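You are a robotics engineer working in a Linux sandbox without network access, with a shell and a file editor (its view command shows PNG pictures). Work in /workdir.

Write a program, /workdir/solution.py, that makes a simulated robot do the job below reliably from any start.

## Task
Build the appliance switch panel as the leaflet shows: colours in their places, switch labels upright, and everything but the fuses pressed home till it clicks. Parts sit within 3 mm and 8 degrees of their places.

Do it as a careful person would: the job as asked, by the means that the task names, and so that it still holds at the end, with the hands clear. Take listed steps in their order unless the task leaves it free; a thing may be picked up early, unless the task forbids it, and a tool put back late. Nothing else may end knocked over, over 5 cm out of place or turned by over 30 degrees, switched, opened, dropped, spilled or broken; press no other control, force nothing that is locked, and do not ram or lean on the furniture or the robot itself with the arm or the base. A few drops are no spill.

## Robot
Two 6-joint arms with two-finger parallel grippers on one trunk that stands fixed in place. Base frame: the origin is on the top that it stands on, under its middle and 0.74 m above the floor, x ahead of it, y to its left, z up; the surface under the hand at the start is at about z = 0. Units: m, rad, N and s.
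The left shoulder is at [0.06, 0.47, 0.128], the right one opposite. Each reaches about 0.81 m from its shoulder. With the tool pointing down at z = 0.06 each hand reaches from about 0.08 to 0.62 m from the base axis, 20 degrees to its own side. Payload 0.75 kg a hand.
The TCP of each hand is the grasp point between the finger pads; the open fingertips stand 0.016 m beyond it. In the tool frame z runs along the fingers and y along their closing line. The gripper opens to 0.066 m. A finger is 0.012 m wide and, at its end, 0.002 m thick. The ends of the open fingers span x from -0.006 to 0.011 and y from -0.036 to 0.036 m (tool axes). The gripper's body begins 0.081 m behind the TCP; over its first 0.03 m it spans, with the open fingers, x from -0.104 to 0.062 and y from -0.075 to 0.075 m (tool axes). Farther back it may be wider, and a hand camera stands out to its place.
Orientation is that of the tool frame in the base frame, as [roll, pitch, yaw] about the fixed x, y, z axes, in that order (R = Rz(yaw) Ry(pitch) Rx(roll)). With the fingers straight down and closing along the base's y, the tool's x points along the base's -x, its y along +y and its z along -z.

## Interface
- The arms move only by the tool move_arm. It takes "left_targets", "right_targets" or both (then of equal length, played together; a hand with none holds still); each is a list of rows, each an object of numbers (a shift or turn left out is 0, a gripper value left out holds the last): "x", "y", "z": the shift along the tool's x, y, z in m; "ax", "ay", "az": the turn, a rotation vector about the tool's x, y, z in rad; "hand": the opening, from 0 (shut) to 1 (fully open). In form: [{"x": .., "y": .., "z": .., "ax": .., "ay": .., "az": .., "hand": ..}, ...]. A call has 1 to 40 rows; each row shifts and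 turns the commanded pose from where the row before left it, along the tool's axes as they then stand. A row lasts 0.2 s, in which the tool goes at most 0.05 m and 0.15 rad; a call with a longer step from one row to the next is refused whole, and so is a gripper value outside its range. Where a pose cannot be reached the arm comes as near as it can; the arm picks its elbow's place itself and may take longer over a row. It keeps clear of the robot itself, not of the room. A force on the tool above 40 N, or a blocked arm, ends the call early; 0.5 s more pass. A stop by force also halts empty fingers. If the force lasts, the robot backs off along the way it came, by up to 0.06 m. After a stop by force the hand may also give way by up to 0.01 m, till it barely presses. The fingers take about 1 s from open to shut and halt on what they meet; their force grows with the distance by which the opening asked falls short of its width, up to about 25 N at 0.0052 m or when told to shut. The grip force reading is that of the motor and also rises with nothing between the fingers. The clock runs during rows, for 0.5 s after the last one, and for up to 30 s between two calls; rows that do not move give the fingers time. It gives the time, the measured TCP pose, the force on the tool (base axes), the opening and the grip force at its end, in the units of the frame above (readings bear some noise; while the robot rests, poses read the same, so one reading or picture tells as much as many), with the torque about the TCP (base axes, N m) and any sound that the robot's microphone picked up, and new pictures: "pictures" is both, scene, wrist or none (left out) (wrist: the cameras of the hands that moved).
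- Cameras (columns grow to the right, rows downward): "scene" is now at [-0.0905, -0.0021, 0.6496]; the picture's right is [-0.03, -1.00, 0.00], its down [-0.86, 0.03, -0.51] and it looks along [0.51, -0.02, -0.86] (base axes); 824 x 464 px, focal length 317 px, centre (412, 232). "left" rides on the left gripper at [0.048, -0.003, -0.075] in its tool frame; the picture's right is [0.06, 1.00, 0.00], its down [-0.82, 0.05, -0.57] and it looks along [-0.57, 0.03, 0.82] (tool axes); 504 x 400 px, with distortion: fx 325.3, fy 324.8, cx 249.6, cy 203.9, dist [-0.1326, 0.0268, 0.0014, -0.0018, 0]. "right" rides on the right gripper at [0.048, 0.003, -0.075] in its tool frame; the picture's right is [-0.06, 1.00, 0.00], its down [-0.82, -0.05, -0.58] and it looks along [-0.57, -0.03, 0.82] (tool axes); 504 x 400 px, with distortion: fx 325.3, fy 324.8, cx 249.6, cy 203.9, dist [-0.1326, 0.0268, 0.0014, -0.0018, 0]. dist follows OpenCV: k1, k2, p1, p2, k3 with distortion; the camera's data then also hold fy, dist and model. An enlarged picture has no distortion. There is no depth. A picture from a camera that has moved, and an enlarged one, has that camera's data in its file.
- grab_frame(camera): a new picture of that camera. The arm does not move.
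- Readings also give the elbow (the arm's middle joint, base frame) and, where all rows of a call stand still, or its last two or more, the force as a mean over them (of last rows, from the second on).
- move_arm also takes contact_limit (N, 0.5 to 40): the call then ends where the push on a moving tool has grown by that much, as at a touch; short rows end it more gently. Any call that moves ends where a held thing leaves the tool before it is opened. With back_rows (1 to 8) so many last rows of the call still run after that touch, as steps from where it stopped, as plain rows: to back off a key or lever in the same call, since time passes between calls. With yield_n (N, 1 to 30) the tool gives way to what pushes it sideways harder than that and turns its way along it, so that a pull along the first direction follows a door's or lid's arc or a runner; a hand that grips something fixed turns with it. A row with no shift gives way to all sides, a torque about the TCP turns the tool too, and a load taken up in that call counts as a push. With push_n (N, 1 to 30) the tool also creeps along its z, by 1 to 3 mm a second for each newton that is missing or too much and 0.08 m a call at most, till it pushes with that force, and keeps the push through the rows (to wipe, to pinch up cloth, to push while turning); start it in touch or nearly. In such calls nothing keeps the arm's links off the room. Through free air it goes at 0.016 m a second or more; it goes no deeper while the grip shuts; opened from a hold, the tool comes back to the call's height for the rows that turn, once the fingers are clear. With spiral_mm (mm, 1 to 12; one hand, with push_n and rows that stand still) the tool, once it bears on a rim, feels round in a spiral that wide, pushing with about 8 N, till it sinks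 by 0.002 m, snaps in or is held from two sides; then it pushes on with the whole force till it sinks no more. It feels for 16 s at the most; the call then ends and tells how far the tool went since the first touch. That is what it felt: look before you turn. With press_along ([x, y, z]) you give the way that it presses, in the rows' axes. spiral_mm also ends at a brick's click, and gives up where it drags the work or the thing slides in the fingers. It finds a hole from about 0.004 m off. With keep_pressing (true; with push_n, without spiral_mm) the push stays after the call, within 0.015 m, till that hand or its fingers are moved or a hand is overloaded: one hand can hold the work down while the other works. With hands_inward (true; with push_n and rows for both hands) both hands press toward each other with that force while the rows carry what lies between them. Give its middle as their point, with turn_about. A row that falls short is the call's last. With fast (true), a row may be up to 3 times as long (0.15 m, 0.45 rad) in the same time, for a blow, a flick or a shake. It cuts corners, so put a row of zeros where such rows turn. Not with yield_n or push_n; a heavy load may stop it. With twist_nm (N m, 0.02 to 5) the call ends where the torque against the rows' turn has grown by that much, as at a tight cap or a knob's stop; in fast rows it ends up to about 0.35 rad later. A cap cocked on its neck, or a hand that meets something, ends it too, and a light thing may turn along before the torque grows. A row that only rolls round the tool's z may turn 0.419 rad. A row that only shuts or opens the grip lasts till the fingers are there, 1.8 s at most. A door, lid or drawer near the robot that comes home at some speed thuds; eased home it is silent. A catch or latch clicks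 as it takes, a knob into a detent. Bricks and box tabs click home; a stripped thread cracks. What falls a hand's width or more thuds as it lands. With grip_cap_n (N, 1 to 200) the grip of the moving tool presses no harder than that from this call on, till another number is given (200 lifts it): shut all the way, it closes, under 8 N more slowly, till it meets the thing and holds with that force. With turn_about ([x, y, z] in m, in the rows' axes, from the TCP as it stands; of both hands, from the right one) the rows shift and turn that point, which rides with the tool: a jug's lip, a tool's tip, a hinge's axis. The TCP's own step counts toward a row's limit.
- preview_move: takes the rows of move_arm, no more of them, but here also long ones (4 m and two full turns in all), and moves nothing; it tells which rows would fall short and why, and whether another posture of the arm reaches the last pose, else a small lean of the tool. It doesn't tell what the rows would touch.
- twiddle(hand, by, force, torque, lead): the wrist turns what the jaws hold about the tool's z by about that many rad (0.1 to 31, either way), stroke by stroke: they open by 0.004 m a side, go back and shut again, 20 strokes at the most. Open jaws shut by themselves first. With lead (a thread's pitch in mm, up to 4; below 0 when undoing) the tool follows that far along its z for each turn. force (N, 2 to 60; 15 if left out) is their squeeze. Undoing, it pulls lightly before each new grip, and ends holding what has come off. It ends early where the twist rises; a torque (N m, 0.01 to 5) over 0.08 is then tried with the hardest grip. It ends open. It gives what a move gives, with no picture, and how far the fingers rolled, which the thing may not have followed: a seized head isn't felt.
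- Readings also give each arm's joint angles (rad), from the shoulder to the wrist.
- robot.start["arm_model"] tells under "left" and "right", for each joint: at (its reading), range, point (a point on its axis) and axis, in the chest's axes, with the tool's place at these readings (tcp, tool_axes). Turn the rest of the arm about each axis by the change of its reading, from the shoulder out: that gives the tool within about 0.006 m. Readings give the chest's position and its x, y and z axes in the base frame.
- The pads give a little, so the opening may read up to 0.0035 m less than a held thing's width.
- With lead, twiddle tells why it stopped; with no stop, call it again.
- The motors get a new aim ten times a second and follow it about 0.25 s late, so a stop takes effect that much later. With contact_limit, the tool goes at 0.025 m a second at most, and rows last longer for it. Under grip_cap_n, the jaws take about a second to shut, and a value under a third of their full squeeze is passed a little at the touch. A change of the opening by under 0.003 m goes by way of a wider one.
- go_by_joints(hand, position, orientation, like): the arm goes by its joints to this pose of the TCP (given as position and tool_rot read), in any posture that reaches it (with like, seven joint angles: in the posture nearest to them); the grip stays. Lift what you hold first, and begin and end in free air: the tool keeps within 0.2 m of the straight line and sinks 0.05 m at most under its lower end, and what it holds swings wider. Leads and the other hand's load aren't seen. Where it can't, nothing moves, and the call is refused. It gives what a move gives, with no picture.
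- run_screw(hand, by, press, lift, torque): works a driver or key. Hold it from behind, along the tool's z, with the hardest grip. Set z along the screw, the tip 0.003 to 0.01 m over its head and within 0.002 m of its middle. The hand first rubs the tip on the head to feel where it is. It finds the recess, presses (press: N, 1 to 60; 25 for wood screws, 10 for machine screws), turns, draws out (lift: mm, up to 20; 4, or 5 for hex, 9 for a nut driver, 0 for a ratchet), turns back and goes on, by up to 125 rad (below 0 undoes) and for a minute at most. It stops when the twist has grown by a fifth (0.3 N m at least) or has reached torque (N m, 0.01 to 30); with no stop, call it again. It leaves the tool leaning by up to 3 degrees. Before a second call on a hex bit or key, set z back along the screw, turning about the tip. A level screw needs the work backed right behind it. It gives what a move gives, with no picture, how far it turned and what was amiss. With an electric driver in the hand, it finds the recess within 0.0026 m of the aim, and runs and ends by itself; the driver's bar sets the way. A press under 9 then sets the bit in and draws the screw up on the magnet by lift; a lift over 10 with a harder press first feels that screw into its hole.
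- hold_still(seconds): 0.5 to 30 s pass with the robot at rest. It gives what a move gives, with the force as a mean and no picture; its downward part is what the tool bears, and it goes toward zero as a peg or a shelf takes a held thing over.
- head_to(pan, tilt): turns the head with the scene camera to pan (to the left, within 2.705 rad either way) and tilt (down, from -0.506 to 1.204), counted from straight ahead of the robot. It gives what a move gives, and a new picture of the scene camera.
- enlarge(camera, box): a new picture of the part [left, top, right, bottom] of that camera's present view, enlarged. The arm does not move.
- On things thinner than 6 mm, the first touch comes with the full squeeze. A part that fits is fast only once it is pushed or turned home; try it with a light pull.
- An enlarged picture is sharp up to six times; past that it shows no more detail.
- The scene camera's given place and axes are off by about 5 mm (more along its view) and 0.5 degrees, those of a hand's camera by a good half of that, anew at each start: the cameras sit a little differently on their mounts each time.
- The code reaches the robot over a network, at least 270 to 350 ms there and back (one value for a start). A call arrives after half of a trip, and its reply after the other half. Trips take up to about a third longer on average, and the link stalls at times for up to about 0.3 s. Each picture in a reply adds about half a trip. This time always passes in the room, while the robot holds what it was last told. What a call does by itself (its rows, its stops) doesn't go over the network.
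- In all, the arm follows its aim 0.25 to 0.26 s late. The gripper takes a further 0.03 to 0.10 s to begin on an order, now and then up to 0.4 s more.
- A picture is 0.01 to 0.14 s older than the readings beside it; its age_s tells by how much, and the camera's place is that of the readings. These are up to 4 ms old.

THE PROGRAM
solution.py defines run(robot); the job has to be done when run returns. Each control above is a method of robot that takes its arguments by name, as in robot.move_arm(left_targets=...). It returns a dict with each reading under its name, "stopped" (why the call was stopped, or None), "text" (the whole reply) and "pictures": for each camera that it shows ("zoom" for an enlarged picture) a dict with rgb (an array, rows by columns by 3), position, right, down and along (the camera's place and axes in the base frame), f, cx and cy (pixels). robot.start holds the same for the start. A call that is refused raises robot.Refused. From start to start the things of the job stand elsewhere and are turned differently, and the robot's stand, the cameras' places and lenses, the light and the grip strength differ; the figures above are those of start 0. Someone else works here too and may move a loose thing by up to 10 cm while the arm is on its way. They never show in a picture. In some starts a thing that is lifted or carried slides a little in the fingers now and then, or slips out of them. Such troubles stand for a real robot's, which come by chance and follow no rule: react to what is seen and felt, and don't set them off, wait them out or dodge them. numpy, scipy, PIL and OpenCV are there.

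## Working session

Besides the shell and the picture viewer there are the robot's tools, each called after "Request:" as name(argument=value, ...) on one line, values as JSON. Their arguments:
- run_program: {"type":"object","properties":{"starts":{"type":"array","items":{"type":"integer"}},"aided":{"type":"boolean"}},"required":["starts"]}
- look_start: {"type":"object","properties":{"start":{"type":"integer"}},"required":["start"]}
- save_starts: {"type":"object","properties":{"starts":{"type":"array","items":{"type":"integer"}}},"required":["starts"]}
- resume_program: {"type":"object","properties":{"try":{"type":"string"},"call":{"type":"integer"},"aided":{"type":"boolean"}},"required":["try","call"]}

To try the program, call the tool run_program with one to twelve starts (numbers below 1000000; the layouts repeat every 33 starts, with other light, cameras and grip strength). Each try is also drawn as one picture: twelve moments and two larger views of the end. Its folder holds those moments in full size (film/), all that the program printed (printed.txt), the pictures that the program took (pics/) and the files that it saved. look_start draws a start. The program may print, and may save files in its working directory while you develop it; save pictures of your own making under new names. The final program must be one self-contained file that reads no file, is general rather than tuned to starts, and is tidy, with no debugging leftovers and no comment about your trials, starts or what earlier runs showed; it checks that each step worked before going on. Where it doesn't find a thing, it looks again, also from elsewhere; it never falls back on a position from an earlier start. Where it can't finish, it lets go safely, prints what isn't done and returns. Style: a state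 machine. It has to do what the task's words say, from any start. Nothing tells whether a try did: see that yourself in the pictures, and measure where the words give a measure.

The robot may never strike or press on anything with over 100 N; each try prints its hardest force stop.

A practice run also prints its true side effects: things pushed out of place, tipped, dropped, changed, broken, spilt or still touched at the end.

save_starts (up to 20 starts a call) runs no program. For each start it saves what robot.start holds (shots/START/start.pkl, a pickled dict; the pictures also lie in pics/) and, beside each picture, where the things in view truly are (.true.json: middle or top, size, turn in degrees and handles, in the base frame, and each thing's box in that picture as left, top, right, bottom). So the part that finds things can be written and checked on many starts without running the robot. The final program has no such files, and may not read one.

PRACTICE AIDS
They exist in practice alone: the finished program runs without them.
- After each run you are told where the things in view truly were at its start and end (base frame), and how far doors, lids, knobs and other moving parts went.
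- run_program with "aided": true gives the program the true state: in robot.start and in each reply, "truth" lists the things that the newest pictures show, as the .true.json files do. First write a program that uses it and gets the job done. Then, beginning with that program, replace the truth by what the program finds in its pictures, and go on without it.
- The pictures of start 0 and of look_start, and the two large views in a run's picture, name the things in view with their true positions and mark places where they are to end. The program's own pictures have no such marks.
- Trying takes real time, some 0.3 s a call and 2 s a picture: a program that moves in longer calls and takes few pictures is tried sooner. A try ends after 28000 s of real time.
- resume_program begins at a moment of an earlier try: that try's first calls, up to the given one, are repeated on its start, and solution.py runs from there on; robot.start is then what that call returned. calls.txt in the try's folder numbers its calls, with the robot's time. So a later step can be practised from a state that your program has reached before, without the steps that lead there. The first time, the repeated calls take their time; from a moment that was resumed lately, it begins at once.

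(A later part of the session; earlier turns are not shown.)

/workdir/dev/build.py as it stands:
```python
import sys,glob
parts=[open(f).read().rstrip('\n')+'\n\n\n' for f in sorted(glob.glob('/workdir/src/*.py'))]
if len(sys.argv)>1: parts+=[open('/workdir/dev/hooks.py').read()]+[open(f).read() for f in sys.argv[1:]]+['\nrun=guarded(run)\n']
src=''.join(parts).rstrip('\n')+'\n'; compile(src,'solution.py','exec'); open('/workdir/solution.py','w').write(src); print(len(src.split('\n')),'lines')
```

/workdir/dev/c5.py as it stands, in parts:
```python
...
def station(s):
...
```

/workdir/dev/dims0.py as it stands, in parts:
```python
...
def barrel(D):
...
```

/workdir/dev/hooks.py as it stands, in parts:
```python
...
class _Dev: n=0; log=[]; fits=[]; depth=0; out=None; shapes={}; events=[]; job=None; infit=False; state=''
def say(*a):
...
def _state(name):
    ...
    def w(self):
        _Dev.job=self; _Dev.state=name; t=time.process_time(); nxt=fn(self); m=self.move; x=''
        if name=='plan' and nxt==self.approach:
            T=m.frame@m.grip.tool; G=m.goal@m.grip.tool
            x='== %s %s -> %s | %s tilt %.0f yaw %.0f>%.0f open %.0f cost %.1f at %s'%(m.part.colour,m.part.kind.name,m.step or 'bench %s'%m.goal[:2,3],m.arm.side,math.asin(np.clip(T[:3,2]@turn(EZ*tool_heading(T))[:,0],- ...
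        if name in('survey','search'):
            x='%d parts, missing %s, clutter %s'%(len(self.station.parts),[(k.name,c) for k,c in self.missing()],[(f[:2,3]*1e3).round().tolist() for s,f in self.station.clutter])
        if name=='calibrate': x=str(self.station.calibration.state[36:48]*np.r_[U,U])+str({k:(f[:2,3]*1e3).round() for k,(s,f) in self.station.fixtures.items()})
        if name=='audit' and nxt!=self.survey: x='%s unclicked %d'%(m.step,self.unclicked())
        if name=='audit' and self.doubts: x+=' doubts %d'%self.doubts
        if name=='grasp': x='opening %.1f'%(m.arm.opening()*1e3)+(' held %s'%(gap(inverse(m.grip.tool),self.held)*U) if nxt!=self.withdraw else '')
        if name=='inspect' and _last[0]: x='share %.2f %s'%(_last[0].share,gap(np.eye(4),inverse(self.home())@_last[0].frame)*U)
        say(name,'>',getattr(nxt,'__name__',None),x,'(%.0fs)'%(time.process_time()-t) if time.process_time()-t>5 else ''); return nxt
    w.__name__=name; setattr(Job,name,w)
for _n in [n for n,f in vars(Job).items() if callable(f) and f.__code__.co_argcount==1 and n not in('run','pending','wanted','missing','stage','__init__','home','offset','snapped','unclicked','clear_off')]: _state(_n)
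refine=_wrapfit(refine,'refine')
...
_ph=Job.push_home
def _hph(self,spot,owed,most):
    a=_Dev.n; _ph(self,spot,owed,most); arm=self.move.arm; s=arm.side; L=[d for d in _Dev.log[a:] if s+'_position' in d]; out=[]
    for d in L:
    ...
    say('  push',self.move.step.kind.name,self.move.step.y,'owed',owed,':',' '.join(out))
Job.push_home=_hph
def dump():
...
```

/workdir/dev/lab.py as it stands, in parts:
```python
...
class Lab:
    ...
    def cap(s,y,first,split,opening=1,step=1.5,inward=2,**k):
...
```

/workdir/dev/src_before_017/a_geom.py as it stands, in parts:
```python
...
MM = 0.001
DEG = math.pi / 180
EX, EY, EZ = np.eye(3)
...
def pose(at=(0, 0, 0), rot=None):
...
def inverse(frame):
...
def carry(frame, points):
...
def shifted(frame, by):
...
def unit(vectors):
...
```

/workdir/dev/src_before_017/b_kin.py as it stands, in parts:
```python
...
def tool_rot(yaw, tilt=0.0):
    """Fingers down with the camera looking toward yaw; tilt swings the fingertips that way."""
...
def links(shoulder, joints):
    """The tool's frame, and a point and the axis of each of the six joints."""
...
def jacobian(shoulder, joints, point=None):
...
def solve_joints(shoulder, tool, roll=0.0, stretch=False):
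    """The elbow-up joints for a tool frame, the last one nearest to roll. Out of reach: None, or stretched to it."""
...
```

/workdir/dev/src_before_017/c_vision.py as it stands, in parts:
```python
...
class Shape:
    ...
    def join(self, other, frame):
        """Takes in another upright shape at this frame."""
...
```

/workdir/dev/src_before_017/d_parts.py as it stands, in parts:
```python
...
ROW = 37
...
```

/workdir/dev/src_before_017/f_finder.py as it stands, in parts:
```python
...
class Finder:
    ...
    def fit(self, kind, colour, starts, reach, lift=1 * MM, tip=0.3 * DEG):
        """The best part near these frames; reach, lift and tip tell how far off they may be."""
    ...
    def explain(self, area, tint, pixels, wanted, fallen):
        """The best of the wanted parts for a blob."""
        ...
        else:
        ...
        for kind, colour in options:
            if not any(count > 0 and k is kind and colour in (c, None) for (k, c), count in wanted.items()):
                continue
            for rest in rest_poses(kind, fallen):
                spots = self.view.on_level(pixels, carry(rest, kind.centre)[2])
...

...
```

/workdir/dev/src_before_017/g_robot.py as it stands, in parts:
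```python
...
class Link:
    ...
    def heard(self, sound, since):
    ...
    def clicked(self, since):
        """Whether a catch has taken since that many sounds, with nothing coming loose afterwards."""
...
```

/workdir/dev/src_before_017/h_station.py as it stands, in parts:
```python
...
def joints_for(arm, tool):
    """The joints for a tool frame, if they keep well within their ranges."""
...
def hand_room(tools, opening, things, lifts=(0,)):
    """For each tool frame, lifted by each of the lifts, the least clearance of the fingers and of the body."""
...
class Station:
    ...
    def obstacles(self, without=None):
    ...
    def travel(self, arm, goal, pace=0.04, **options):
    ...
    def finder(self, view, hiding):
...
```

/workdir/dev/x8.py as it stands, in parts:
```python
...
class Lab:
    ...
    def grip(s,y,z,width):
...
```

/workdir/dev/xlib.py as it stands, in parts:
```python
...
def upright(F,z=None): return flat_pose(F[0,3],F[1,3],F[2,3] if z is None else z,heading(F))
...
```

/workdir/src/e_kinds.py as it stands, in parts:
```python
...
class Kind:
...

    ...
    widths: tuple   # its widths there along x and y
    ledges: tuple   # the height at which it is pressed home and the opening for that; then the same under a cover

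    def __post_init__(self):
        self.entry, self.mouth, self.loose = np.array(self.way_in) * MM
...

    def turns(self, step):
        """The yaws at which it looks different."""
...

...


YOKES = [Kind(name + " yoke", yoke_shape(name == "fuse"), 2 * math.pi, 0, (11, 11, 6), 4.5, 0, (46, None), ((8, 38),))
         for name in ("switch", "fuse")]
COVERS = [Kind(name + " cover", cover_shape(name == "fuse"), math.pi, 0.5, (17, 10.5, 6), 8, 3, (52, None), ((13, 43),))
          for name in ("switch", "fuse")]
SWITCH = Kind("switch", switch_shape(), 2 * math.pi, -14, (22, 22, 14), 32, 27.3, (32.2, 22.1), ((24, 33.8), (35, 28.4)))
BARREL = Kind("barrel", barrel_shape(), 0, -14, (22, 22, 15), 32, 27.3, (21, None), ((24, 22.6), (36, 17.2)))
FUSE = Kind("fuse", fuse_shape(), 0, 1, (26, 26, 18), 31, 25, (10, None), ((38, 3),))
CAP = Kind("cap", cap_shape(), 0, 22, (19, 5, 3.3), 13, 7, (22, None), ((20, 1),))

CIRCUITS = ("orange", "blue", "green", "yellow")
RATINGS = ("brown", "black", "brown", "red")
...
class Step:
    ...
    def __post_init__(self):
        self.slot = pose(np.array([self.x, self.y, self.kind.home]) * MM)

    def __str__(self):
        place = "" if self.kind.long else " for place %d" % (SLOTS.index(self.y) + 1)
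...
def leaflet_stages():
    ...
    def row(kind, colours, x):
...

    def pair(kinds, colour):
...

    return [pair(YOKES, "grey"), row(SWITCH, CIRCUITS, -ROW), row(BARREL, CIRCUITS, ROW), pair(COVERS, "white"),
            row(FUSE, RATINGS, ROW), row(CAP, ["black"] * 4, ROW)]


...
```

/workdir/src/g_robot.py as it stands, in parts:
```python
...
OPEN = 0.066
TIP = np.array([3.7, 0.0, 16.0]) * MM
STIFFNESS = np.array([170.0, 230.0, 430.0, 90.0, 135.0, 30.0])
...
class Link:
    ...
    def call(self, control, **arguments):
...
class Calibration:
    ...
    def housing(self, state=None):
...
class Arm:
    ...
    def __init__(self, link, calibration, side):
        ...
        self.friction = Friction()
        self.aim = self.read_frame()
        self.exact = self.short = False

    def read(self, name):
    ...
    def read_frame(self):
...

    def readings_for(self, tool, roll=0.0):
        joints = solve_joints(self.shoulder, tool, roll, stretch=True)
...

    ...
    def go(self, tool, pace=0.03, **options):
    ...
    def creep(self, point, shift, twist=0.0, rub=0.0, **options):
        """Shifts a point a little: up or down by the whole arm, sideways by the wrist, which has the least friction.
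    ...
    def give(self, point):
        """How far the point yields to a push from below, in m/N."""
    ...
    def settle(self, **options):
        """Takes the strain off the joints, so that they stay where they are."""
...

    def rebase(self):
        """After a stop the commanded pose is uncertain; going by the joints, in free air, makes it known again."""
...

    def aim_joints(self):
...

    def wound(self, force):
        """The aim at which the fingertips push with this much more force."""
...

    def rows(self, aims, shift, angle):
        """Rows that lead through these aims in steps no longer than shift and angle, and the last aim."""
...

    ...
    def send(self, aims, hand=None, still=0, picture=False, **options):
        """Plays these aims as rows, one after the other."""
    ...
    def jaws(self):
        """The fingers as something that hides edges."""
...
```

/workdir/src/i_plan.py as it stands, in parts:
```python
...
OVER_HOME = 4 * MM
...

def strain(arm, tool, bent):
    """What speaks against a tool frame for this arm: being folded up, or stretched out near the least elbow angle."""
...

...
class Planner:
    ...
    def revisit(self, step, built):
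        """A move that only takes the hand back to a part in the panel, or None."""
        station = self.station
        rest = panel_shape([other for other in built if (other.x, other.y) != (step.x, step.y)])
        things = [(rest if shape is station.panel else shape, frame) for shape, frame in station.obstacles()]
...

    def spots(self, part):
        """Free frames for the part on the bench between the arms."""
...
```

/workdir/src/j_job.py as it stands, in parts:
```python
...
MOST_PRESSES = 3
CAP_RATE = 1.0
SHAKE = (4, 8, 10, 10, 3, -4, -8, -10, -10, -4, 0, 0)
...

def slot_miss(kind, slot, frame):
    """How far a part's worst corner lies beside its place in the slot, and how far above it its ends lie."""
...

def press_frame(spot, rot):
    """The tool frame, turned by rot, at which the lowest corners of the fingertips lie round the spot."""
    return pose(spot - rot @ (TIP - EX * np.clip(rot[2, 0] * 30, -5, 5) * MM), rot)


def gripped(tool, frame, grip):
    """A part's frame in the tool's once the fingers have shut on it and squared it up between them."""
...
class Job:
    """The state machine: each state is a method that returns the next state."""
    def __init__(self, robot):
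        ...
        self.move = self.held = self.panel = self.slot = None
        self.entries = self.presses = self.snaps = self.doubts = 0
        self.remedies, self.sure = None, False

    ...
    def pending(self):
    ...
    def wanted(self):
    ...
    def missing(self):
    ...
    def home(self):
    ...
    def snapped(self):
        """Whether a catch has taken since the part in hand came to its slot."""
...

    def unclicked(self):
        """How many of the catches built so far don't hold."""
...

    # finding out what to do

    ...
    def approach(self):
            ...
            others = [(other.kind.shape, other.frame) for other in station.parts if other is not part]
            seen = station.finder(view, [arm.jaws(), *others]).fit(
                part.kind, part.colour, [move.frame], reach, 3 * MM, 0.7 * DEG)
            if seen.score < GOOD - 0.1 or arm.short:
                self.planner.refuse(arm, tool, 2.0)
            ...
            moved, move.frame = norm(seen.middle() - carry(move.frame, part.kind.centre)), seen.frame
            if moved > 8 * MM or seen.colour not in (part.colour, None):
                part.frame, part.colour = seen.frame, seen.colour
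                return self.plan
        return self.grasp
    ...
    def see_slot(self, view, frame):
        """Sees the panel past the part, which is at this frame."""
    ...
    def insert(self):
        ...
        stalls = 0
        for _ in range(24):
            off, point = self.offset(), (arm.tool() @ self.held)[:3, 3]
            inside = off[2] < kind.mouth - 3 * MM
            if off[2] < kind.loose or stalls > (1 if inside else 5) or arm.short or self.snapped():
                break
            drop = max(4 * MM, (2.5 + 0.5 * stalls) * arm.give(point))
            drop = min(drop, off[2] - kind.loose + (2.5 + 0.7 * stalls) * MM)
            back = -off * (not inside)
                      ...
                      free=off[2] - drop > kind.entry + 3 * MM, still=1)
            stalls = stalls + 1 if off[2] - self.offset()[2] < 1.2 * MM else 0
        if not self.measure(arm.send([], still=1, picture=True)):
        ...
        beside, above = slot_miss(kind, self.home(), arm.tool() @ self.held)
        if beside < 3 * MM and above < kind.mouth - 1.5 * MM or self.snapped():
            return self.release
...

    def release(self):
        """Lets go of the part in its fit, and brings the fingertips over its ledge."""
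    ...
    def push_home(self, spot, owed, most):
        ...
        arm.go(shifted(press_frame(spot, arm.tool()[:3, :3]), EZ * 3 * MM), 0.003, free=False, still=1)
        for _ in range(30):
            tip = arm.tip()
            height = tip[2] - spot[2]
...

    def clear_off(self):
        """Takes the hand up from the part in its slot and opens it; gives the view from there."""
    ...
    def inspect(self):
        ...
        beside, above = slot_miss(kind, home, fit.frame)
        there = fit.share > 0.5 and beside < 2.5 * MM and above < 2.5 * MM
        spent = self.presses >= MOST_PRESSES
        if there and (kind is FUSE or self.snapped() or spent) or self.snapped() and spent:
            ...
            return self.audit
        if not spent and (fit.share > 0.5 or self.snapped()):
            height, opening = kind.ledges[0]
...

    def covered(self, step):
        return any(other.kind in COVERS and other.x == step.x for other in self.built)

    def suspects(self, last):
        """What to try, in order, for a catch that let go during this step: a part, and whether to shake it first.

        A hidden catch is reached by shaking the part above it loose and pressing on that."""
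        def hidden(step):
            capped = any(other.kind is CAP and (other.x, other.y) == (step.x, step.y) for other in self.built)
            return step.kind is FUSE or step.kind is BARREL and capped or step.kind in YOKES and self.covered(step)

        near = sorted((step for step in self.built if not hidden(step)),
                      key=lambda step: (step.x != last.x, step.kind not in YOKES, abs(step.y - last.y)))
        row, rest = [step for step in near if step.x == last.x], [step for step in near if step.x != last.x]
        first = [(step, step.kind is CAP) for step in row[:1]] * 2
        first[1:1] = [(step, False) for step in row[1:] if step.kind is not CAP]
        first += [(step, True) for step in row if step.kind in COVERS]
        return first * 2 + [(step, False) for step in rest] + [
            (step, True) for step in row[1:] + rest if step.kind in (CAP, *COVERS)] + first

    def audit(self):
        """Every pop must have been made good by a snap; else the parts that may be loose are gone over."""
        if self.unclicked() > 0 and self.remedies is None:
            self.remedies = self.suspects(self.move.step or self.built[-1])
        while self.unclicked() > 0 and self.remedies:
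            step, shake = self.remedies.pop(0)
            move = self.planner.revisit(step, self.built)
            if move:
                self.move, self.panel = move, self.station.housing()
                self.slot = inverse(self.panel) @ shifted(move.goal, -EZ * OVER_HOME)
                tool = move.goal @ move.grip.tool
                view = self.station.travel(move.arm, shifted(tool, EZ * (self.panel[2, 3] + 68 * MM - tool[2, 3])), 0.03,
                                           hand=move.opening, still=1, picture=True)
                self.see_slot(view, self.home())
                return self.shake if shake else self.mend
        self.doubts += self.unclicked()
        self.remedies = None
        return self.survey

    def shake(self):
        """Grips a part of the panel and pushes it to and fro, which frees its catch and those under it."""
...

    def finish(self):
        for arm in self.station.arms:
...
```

```bash
cd /workdir && cp -r src src_028
python3 - <<'E'
import re
def sub(path,old,new,count=1):
    s=open(path).read(); assert old in s,(path,old[:60]); open(path,'w').write(s.replace(old,new,count))
def between(path,a,b,new):
    s=open(path).read(); i=s.index(a); j=s.index(b,i); open(path,'w').write(s[:i]+new+s[j:])
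G='src/g_robot.py'
sub(G,'''        self.aim = self.read_frame()
        self.exact = self.short = False
''','''        self.aim, self.sag = self.read_frame(), np.zeros(6)
        self.exact = self.short = False
''')
sub(G,'''    def readings_for(self''','''    def support(self):
        """The upward force on the tool, as a mean where the last call gave one."""
        return self.link.reading.get(self.side + "_mean force", self.read("contact_force"))[2]

    def readings_for(self''')
sub(G,'''    def rebase(self):''','''    def relax(self, seconds):
        """Lets the joints creep in free air till no friction strains them, and notes how far they then sag."""
        self.settle(still=2)
        if seconds:
            self.link.call("hold_still", seconds=seconds)
        self.sag = self.aim_joints() - self.joints()

    def rebase(self):''')
between(G,'    def wound(self, force):','    def rows(self','''    def sprung(self, joints, force):
        """The aim that lies as far beyond these joints as it takes for this force at the fingertips."""
        slopes = jacobian(self.shoulder, joints, carry(self.aim, TIP))[:3]
        return links(self.shoulder, joints + slopes.T @ force / STIFFNESS)[0]

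    def wound(self, force):
        """The aim at which the fingertips push with this much more force."""
        return self.sprung(self.aim_joints(), force)

    def bearing(self, joints, force):
        """The aim at which the fingertips of the relaxed arm, held at these joints, push with just this force."""
        return self.sprung(joints + self.sag, force)

''')
K='src/e_kinds.py'
sub(K,'''then the same under a cover
''','''then the same under a cover
    stride: float = 4.0  # how far it is lowered at a time into its fit
''')
sub(K,"((38, 3),))","((38, 3),), 2.0)")
sub(K,"((20, 1),))","((20, 13),), 2.0)")
sub(K,'''    return [pair(YOKES, "grey"), row(SWITCH, CIRCUITS, -ROW), row(BARREL, CIRCUITS, ROW), pair(COVERS, "white"),
            row(FUSE, RATINGS, ROW), row(CAP, ["black"] * 4, ROW)]''','''    return [pair(YOKES, "grey"), row(SWITCH, CIRCUITS, -ROW), row(BARREL, CIRCUITS, ROW), pair(COVERS, "white"),
            row(FUSE, RATINGS, ROW), sorted(row(CAP, ["black"] * 4, ROW), key=lambda step: -abs(step.y))]''')
sub(K,'''        self.slot = pose(np.array([self.x, self.y, self.kind.home]) * MM)
''','''        self.slot = pose(np.array([self.x, self.y, self.kind.home]) * MM)
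        self.place = (self.x, self.y)
''')
P='src/i_plan.py'
sub(P,"if (other.x, other.y) != (step.x, step.y)])","if other.place != step.place])")
sub(P,'''def strain(arm''','''def press_frame(spot, rot):
    """The tool frame, turned by rot, at which the lowest corners of the fingertips lie round the spot."""
    return pose(spot - rot @ (TIP - EX * np.clip(rot[2, 0] * 30, -5, 5) * MM), rot)


def strain(arm''')
sub(P,'''    def spots(self, part):''','''    def upright(self, spot, opening):
        """The arm and the turn of its tool that come down on a spot most squarely, or None."""
        ways, things = [], self.station.obstacles()
        for arm, tilt in product(self.station.arms, range(0, 41, 2)):
            x, y, _ = spot - arm.shoulder
            tool = press_frame(spot, tool_rot(math.atan2(y, x), tilt * DEG))
            joints = joints_for(arm, tool)
            if joints is not None and joints[2] > 0.9 and joints_for(arm, shifted(tool, EZ * 25 * MM)) is not None:
                if hand_room(tool, opening, things)[1][0] > 8 * MM:
                    ways.append((tilt - 3 * min(joints[2], 1.4), arm, tool[:3, :3]))
        return min(ways, key=lambda way: way[0])[1:] if ways else None

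    def spots(self, part):''')
J='src/j_job.py'
between(J,'CAP_RATE = 1.0','def slot_miss','MOST_MENDS = 14\nPROUD = 1.3 * MM\n\n\n')
between(J,'def press_frame','def gripped','')
sub(J,"self.remedies, self.sure = None, False","self.mends, self.jarred, self.pops, self.sure = Counter(), [], 0, False")
between(J,'''    def unclicked(self):''','''    # finding out what to do''','''    def due(self):
        """How many catches should hold in what is built so far."""
        return sum(step.kind is not FUSE for step in self.built) - self.doubts

''')
sub(J,'''        for _ in range(24):
            off, point''','''        for _ in range(30):
            off, point''')
sub(J,'''            drop = max(4 * MM, (2.5 + 0.5 * stalls) * arm.give(point))
''','''            stride = kind.stride if off[2] < kind.entry + 5 * MM else 4.0
            drop = max(stride * MM, (0.6 * stride + 0.5 * stalls) * arm.give(point))
''')
sub(J,"< 1.2 * MM else 0","< 0.3 * stride * MM else 0")
between(J,'    def release(self):','    def clear_off(self):','''    def covered(self, step):
        return any(other.kind in COVERS and other.x == step.x for other in self.built)

    def ledge(self):
        """Where the part in its slot is pressed, and with what opening; a yoke with parts in it, at its end."""
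        arm, step = self.move.arm, self.move.step
        height, opening = np.array(step.kind.ledges[-1 if self.covered(step) else 0]) * MM
        end = math.copysign(66 * MM, arm.shoulder[1]) * (step.kind in YOKES and step in self.built)
        return carry(self.home(), EZ * height) + end * self.panel[:3, 1], opening

    def release(self):
        """Lets go of the part in its fit, and brings the fingertips over its ledge."""
        arm, kind = self.move.arm, self.move.part.kind
        (spot, opening), self.presses = self.ledge(), 0
        if opening > self.move.grip.width:
            arm.send([], hand=opening, still=1)
            return self.press
        arm.send([], hand=self.move.grip.width + 6 * MM, still=1)
        if kind in (FUSE, CAP):
            return self.inspect
        tool = arm.tool()
        ledge = press_frame(spot, tool[:3, :3])
        arm.go(shifted(tool, EZ * (ledge[2, 3] + 13 * MM - tool[2, 3])), 0.006, free=False)
        arm.go(shifted(ledge, EZ * 11 * MM), 0.01, hand=opening, still=4)
        return self.press

    def hover(self):
        """Brings the fingertips from above to just over the ledge; a cap tips easily, so it is met as upright as may be."""
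        move, kind = self.move, self.move.step.kind
        way = self.planner.upright(*self.ledge()) if kind is CAP else None
        if way:
            move.arm, rot = way
            lookout = press_frame(self.ledge()[0] + EZ * 23 * MM, rot)
            self.see_slot(self.station.travel(move.arm, lookout, hand=OPEN, still=1, picture=True), self.home())
        arm, (spot, opening) = move.arm, self.ledge()
        ledge, top = press_frame(spot, arm.tool()[:3, :3]), carry(self.home(), EZ * kind.size[2])[2]
        straddles = kind in (SWITCH, BARREL)
        arm.go(shifted(ledge, EZ * (top + 12 * MM - spot[2])), 0.008, hand=opening + 6 * MM * straddles, still=4)
        if straddles:
            arm.go(shifted(ledge, EZ * min(7 * MM, top - spot[2] - 1 * MM)), 0.006, free=False)
            arm.send([], hand=opening, still=1)
        return self.press

    def touch_down(self, spot, done):
        """Lowers the fingertips till they rest on the spot; a part that hangs higher is rubbed into its fit."""
        arm, rubs = self.move.arm, 0
        for _ in range(24):
            height, force = arm.tip()[2] - spot[2], arm.support()
            touching = force > (4.5 if height > 0.6 * MM else 2.5)
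            if done() or touching and (height < 3 * MM or rubs == 4):
                break
            if touching:
                rubs += 1
                arm.creep(arm.tip(), -EZ * 1 * MM, 0.0, (0.5 + 0.5 * rubs) * MM, free=False, still=2)
            else:
                arm.send([arm.wound(-EZ * (2 if height > 2 * MM else 1))], still=2)

    def push_home(self, spot, catches, most, rate):
        """Bears down on the spot, ever harder, till so many catches hold, the part drops home or the push is most newtons.

        A few newtons sideways free a catch, so the fingertips are kept from drifting and the push is eased off slowly."""
        arm, link = self.move.arm, self.link
        pops, push, sideways = link.heard["pop"], 3.0, np.zeros(3)

        def done():
            return link.catches() >= catches or link.heard["pop"] > pops or arm.short or arm.tip()[2] < spot[2] - 4 * MM

        self.touch_down(spot, done)
        joints, touch = arm.joints(), arm.tip()
        while push < most and not done():
            tip, held = arm.tip(), link.catches()
            push, sideways = push + rate, np.clip(sideways + np.clip((touch - tip) * (1, 1, 0) / MM, -1, 1), -2, 2)
            arm.send([arm.bearing(joints, sideways - push * EZ)], still=2)
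            if link.catches() > held and tip[2] - arm.tip()[2] > 0.5 * MM:
                break
            if touch[2] - arm.tip()[2] > 1.5 * MM:
                joints, touch = arm.joints(), arm.tip()
        if not arm.short:
            arm.send([arm.bearing(arm.joints(), -force * EZ) for force in np.arange(push, -3, -0.6 * rate)], still=2)

    def press(self):
        """Presses the part home. Through a loose part, the push also closes the catches under it."""
        arm, step = self.move.arm, self.move.step
        spot, fresh = self.ledge()[0] + EZ * PROUD, step not in self.built
        most, rate, rest = (14, 0.8, 18) if step.kind is CAP else (9, 1.5, 0)
        arm.go(press_frame(spot + EZ * 3 * MM, arm.tool()[:3, :3]), 0.004, free=False, still=1)
        arm.relax(rest)
        self.push_home(spot, self.due() + fresh, 4 if step.kind is FUSE else most + 2.5 * self.presses, rate)
        arm.go(shifted(arm.tool(), EZ * 6 * MM), 0.003, free=False)
        if step.kind in (SWITCH, BARREL):
            arm.send([], hand=arm.opening() + 4 * MM)
        self.presses += 1
        if fresh:
            return self.inspect
        self.clear_off()
        return self.audit

''')
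between(J,'''        if not spent and (fit.share''','    def finish(self):','''        return self.hover if not spent and (fit.share > 0.5 or self.snapped()) else self.withdraw

    # making good what has come loose

    def remedies(self):
        """The ways to close a catch that has let go, the likelier the cheaper: cost, part, and whether to loosen it first.

        A catch takes only under a push on its own part, so a hidden one is reached through the loosened part over it."""
        x, y = (self.jarred or [self.built[-1].place])[-1]
        capped = [step.place for step in self.built if step.kind is CAP]
        for step in self.built:
            other_row, at_end = 4 * (step.x != x), abs(step.y) > 30
            near = 0 if step.place in self.jarred else 2 + other_row + abs(step.y - y) / 45
            if step.kind is CAP:
                yield min(near, 1.2 + other_row + 3 * at_end + 2 * (len(capped) < 4)), step, True
            elif step.kind in (SWITCH, BARREL) and step.place not in capped:
                yield near, step, False
                if self.covered(step):
                    yield 0.8 + other_row + 2 * at_end, step, True
            elif step.kind.long and (step.kind in COVERS or not self.covered(step)):
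                yield min(near, 0.5 if step.kind in YOKES else 1.5) + other_row, step, False

    def audit(self):
        """Every pop must have been made good by a snap; else the parts that may be loose are gone over."""
        step = self.move.step
        if step:
            self.jarred = [place for place in self.jarred if place != step.place]
            self.jarred += [step.place] * (self.link.heard["pop"] > self.pops)
        self.pops = self.link.heard["pop"]
        while self.link.catches() < self.due() and sum(self.mends.values()) < MOST_MENDS:
            _, step, loosen = min(self.remedies(), key=lambda way: way[0] + 1.1 * self.mends[way[1:]])
            self.mends[step, loosen] += 1
            move = self.planner.revisit(step, self.built)
            if move:
                self.move, self.panel, self.presses = move, self.station.housing(), 0
                self.slot = inverse(self.panel) @ shifted(move.goal, -EZ * OVER_HOME)
                tool = move.goal @ move.grip.tool
                view = self.station.travel(move.arm, shifted(tool, EZ * (self.panel[2, 3] + 68 * MM - tool[2, 3])), 0.03,
                                           hand=move.opening, still=1, picture=True)
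                self.see_slot(view, self.home())
                return self.loosen if loosen else self.hover
        self.doubts += self.due() - self.link.catches()
        self.mends, self.jarred = Counter(), []
        return self.survey

    def loosen(self):
        """Grips a part of the panel and nudges it to and fro till its catch lets go, and that of a barrel under a cap."""
        arm, move, link = self.move.arm, self.move, self.link
        catches, force = (link.catches() - 2, 1.5) if move.step.kind is CAP else (link.catches() - 1, 3.0)
        tool = shifted(self.home(), EZ * 2.5 * MM) @ move.grip.tool
        arm.go(shifted(tool, EZ * 14 * MM), 0.008, still=1)
        arm.go(tool, 0.005, free=False)
        arm.settle()
        arm.send([], hand=0, still=2)
        across, rest = unit(tool[:3, 1] * (1, 1, 0)), arm.aim
        for way in (across, -across):
            for _ in range(6):
                if link.catches() > catches and not arm.short:
                    arm.send([arm.wound(way * force)], still=1)
            arm.send([rest], still=1)
        if move.step.kind is CAP:
            arm.creep(arm.tip(), EZ * 4.5 * MM, free=False, still=2)
        arm.send([], hand=move.opening, still=1)
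        self.clear_off()
        self.pops = link.heard["pop"]
        return self.hover

''')
# cover / yoke kinds
F='src/f_finder.py'
sub(F,'''            if not any(count > 0 and k is kind and colour in (c, None) for (k, c), count in wanted.items()):
                continue
''','''            if not any(count > 0 and k in kind.alike() and colour in (c, None) for (k, c), count in wanted.items()):
                continue
''')
sub(K,'''    def turns(self, step):''','''    def alike(self):
        """The kinds that it may be mistaken for, itself included."""
        return next((kinds for kinds in (YOKES, COVERS) if self in kinds), [self])

    def turns(self, step):''')
sub(J,'''            seen = station.finder(view, [arm.jaws(), *others]).fit(
                part.kind, part.colour, [move.frame], reach, 3 * MM, 0.7 * DEG)
''','''            finder = station.finder(view, [arm.jaws(), *others])
            seen = max((finder.fit(kind, part.colour, [move.frame], reach, 3 * MM, 0.7 * DEG) for kind in part.kind.alike()),
                       key=lambda fit: fit.score + 0.03 * (fit.kind is part.kind))
''')
sub(J,'''            if moved > 8 * MM or seen.colour not in (part.colour, None):
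                part.frame, part.colour = seen.frame, seen.colour
''','''            if moved > 8 * MM or seen.colour not in (part.colour, None) or seen.kind is not part.kind:
                part.kind, part.frame, part.colour = seen.kind, seen.frame, seen.colour or part.colour
''')
sub(J,'''        there = fit.share > 0.5 and beside < 2.5 * MM and above < 2.5 * MM
''','''        there = fit.share > 0.5 and beside < 2.5 * MM and above < 2.5 * MM
''')
H='dev/hooks.py'
sub(H,"'snapped','unclicked','clear_off'","'snapped','due','clear_off','ledge','remedies'")
sub(H,"x='%s unclicked %d'%(m.step,self.unclicked())","x='## %s unclicked %d jarred %s'%(m.step,self.due()-self.link.catches(),self.jarred)")
between(H,"def _hph(","Job.push_home=_hph",'''def _hph(self,spot,catches,most,rate):
    a=_Dev.n; owed=catches-self.link.catches(); h0=Counter(self.link.heard); _ph(self,spot,catches,most,rate); arm=self.move.arm; s=arm.side; L=[d for d in _Dev.log[a-1:] if s+'_position' in d]; out=[]
    r=unit((spot-arm.shoulder)*(1,1,0)); A=np.array([r,np.cross(EZ,r),EZ])
    for d in L:
        T=pose(d[s+'_position'],Rotation.from_euler('xyz',d[s+'_tool_rot']).as_matrix()); q=solve_joints(arm.shoulder,T,arm.joints()[5],stretch=True); T=arm.calibration.tool(arm,q)
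        h=A@(carry(T,TIP)-carry(press_frame(spot,T[:3,:3]),TIP))*1e3; F=A@d.get(s+'_mean force',d[s+'_contact_force']); out.append('%.1f,%.1f,%.1f/%.0f,%.0f%s'%(*h,F[0],F[2],'*'+d['heard'].replace(', ','+') if d.get('heard') else ''))
    d=self.link.heard-h0; say('  ramp',' '.join(out))
    say('  ## push',self.move.step.kind.name,self.move.step.y,s[0],'tilt %.0f'%(math.acos(-T[2,2])/DEG),'elb %.2f'%q[2],'owed',owed,'steps',len(L)-2,'S%dP%d'%(d['snap'],d['pop']),'last',L[-1].get('heard') or '')
''')
E
python3 dev/build.py dev/none.py; sed -n '/def inspect/,/making good/p' src/j_job.py; cat dev/mock.py | head -40
```

```text
2332 lines
    def inspect(self):
        """Looks whether the part is home."""
        station, arm, step = self.station, self.move.arm, self.move.step
        kind, view = step.kind, self.clear_off()
        self.see_slot(view, self.home())
        home = self.home()
        blockers = [(*arm.jaws(), 0.8 * MM), (station.panel, self.panel, -0.5 * MM)]
        fit = search([view], kind.shape, home, belief((1 * MM, 1 * MM, 4 * MM), 2 * DEG), 10, blockers)
        beside, above = slot_miss(kind, home, fit.frame)
        there = fit.share > 0.5 and beside < 2.5 * MM and above < 2.5 * MM
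        spent = self.presses >= MOST_PRESSES
        if there and (kind is FUSE or self.snapped() or spent) or self.snapped() and spent:
            self.built.append(step)
            station.parts.remove(self.move.part)
            station.panel = panel_shape(self.built)
            return self.audit
        return self.hover if not spent and (fit.share > 0.5 or self.snapped()) else self.withdraw

    # making good what has come loose
# kinematic stand-in for the robot, to catch slips in code paths offline
import os,sys,pickle,copy
os.chdir('/tmp'); exec(open('/workdir/solution.py').read())
class Mock:
    class Refused(Exception): pass
    def __init__(s,k):
        s.start=pickle.load(open(f'/workdir/shots/{k}/start.pkl','rb')); s.r=dict(s.start); s.n=0; s.say=[]
        s.T={a:pose(s.r[a+'_position'],Rotation.from_euler('xyz',s.r[a+'_tool_rot']).as_matrix()) for a in SIDES}
    def reply(s,pics=()):
        r=dict(s.r,text='',stopped=None,pictures={c:dict(s.start['pictures'][c if c!='zoom' else 'scene']) for c in pics}); s.n+=1
        if s.say: r['heard']=s.say.pop(0)
        for a,T in s.T.items(): r[a+'_position']=T[:3,3].tolist(); r[a+'_tool_rot']=Rotation.from_matrix(T[:3,:3]).as_euler('xyz').tolist()
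        return r
    def move_arm(s,left_targets=None,right_targets=None,pictures='none',**k):
        m=[]
        for a,rows in (('left',left_targets),('right',right_targets)):
            for w in rows or ():
                s.T[a]=s.T[a]@pose([w.get(c,0) for c in 'xyz'],turn([w.get('a'+c,0) for c in 'xyz']))
                if 'hand' in w: s.r[a+'_grip_width']=max(w['hand']*.066,s.width)
            if rows: m.append(a)
        return s.reply(m if pictures=='wrist' else ())
    width=0.0
    def go_by_joints(s,hand,position,orientation,like): s.T[hand]=pose(position,Rotation.from_euler('xyz',orientation).as_matrix()); return s.reply()
    def hold_still(s,**k): return s.reply()
    def preview_move(s,**k): return dict(text='')
    def grab_frame(s,camera): return s.reply([camera])
    def enlarge(s,camera,box): return s.reply(['zoom'])
    def head_to(s,**k): return s.reply(['scene'])
if __name__=='__main__':
    for upto in (2,6,10,12,20):
        J=Job(Mock(0)); _Dev.job=J; S=J.station; S.calibration.state[36:38]=(.33,-.05)
        J.built=sum(J.stages,[])[:upto]; S.panel=panel_shape(J.built); J.link.heard['snap']=sum(s.kind is not FUSE for s in J.built)-1
        J.move=J.planner.revisit(J.built[-1],J.built); st=J.audit; names=[]
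        while st!=J.survey:
            if st.__name__ in('shake','mend'): names.append(st.__name__[0]+':'+J.move.step.kind.name.split()[-1][:3]+'%d/%d'%(J.move.step.x,J.move.step.y))
            st=st()
        print(upto,J.doubts,' '.join(names))
```

```bash
cd /workdir && cat > dev/ed.py <<'E'
def sub(path,old,new,count=1):
    s=open(path).read(); assert old in s,(path,old[:60]); open(path,'w').write(s.replace(old,new,count))
def between(path,a,b,new):
    s=open(path).read(); i=s.index(a); j=s.index(b,i); open(path,'w').write(s[:i]+new+s[j:])
C,D,K,F,G,S,P,J,H=['/workdir/'+p for p in ('src/c_vision.py','src/d_parts.py','src/e_kinds.py','src/f_finder.py','src/g_robot.py','src/h_station.py','src/i_plan.py','src/j_job.py','dev/hooks.py')]
E
python3 - <<'E'
exec(open('/workdir/dev/ed.py').read())
sub(J,'''    # finding out what to do''','''    def clicked(self):
        """Whether the catch of the part in hand holds, and all the others too."""
        return self.link.catches() > self.due()

    # finding out what to do''')
sub(J,"or arm.short or self.snapped():\n                break\n            stride","or arm.short or self.clicked():\n                break\n            stride")
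sub(J,"above < kind.mouth - 1.5 * MM or self.snapped():","above < kind.mouth - 1.5 * MM or self.clicked():")
sub(J,'''        spent = self.presses >= MOST_PRESSES
        if there and (kind is FUSE or self.snapped() or spent) or self.snapped() and spent:
''','''        spent, took = self.presses >= MOST_PRESSES, self.clicked() or self.presses > 0 and self.snapped()
        if there and (kind is FUSE or took or spent) or took and spent:
''')
sub(J,"(fit.share > 0.5 or self.snapped()) else","(fit.share > 0.5 or took or kind is CAP and not self.presses) else")
sub(J,"        x, y = (self.jarred or [self.built[-1].place])[-1]\n","        x, y = self.origin\n")
sub(J,'''        step = self.move.step
        if step:
            self.jarred = [place for place in self.jarred if place != step.place]
            self.jarred += [step.place] * (self.link.heard["pop"] > self.pops)
        self.pops = self.link.heard["pop"]
''','''        step = self.move.step
        if step:
            self.origin = self.origin if self.mends else step.place
            self.jarred = self.jarred | {step.place} if self.link.heard["pop"] > self.pops else self.jarred - {step.place}
        self.pops = self.link.heard["pop"]
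''')
sub(J,"        self.mends, self.jarred = Counter(), []\n        return self.survey","        self.mends, self.jarred = Counter(), set()\n        return self.survey")
sub(J,"self.mends, self.jarred, self.pops, self.sure = Counter(), [], 0, False","self.mends, self.jarred, self.origin, self.sure = Counter(), set(), (0, 0), False")
sub(J,"self.entries = self.presses = self.snaps = self.doubts = 0","self.entries = self.presses = self.snaps = self.pops = self.doubts = 0")
sub(J,'''        self.clear_off()
        self.pops = link.heard["pop"]
        return self.hover''','''        self.clear_off()
        return self.hover''')
sub(J,'''        arm.relax(rest)
''','''        arm.relax(rest)
        self.pops = self.link.heard["pop"]
''')
sub(J,'''        pops, push, sideways = link.heard["pop"], 3.0, np.zeros(3)
''','''        push, sideways = 3.0, np.zeros(3)
''')
sub(J,'link.heard["pop"] > pops or arm.short or arm.tip()[2] < spot[2] - 4 * MM','link.heard["pop"] > self.pops or arm.short or arm.tip()[2] < spot[2] - 4 * MM')
sub(H,"'snapped','due'","'snapped','clicked','due'")
sub('/workdir/dev/mock.py',"in('shake','mend')","in('loosen','press')")
E
cat > dev/red.py <<'E'
# reduced build: fuse row only, no survey between steps
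_ls=leaflet_stages
def leaflet_stages():
    s=_ls(); return [s[0][1:],s[2],s[3][1:],s[4],s[5]]
_aud=Job.audit
def audit(self):
    n=_aud(self)
    return self.plan if n==self.survey and self.pending() and self.move.step in self.built and not self.missing() else n
Job.audit=audit
E
python3 dev/build.py dev/none.py; time python3 dev/mock.py 2>&1 | tail -12 | cut -c1-500
```

```text
2336 lines
2 1 p:yok37/0 p:yok37/0 p:yok37/0 p:yok37/0 p:yok-37/0 p:yok37/0 p:yok-37/0 p:yok37/0 p:yok-37/0 p:yok37/0 p:yok-37/0 p:yok37/0 p:yok-37/0 p:yok37/0
6 1 p:yok-37/0 p:yok-37/0 p:swi-37/-45 p:swi-37/-15 p:yok-37/0 p:swi-37/-45 p:swi-37/15 p:swi-37/-15 p:yok-37/0 p:swi-37/45 p:swi-37/-45 p:swi-37/15 p:yok37/0 p:swi-37/-15
10 1 p:yok37/0 p:yok37/0 p:bar37/-45 p:bar37/-15 p:yok37/0 p:bar37/-45 p:bar37/15 p:bar37/-15 p:yok37/0 p:bar37/45 p:bar37/-45 p:bar37/15 p:yok-37/0 p:bar37/-15
12 1 l:bar37/15 p:bar37/15 l:bar37/-15 p:bar37/-15 p:cov37/0 l:bar37/15 p:bar37/15 l:bar37/-15 p:bar37/-15 p:bar37/15 p:bar37/-15 p:cov37/0 l:bar37/45 p:bar37/45 l:bar37/-45 p:bar37/-45 p:bar37/45 l:bar37/15 p:bar37/15 l:bar37/-15 p:bar37/-15 p:bar37/-45
20 1 l:cap37/15 p:cap37/15 l:cap37/-15 p:cap37/-15 p:cov37/0 l:cap37/15 p:cap37/15 l:cap37/-15 p:cap37/-15 p:cov37/0 l:cap37/-45 p:cap37/-45 l:cap37/45 p:cap37/45 l:cap37/15 p:cap37/15 l:cap37/-15 p:cap37/-15 p:cov37/0 l:cap37/-45 p:cap37/-45 l:cap37/45 p:cap37/45 l:cap37/15 p:cap37/15
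real	2m44.089s
user	2m47.414s
sys	0m2.675s
```

```bash
cd /workdir && python3 dev/build.py dev/red.py
```

```text
2344 lines
```

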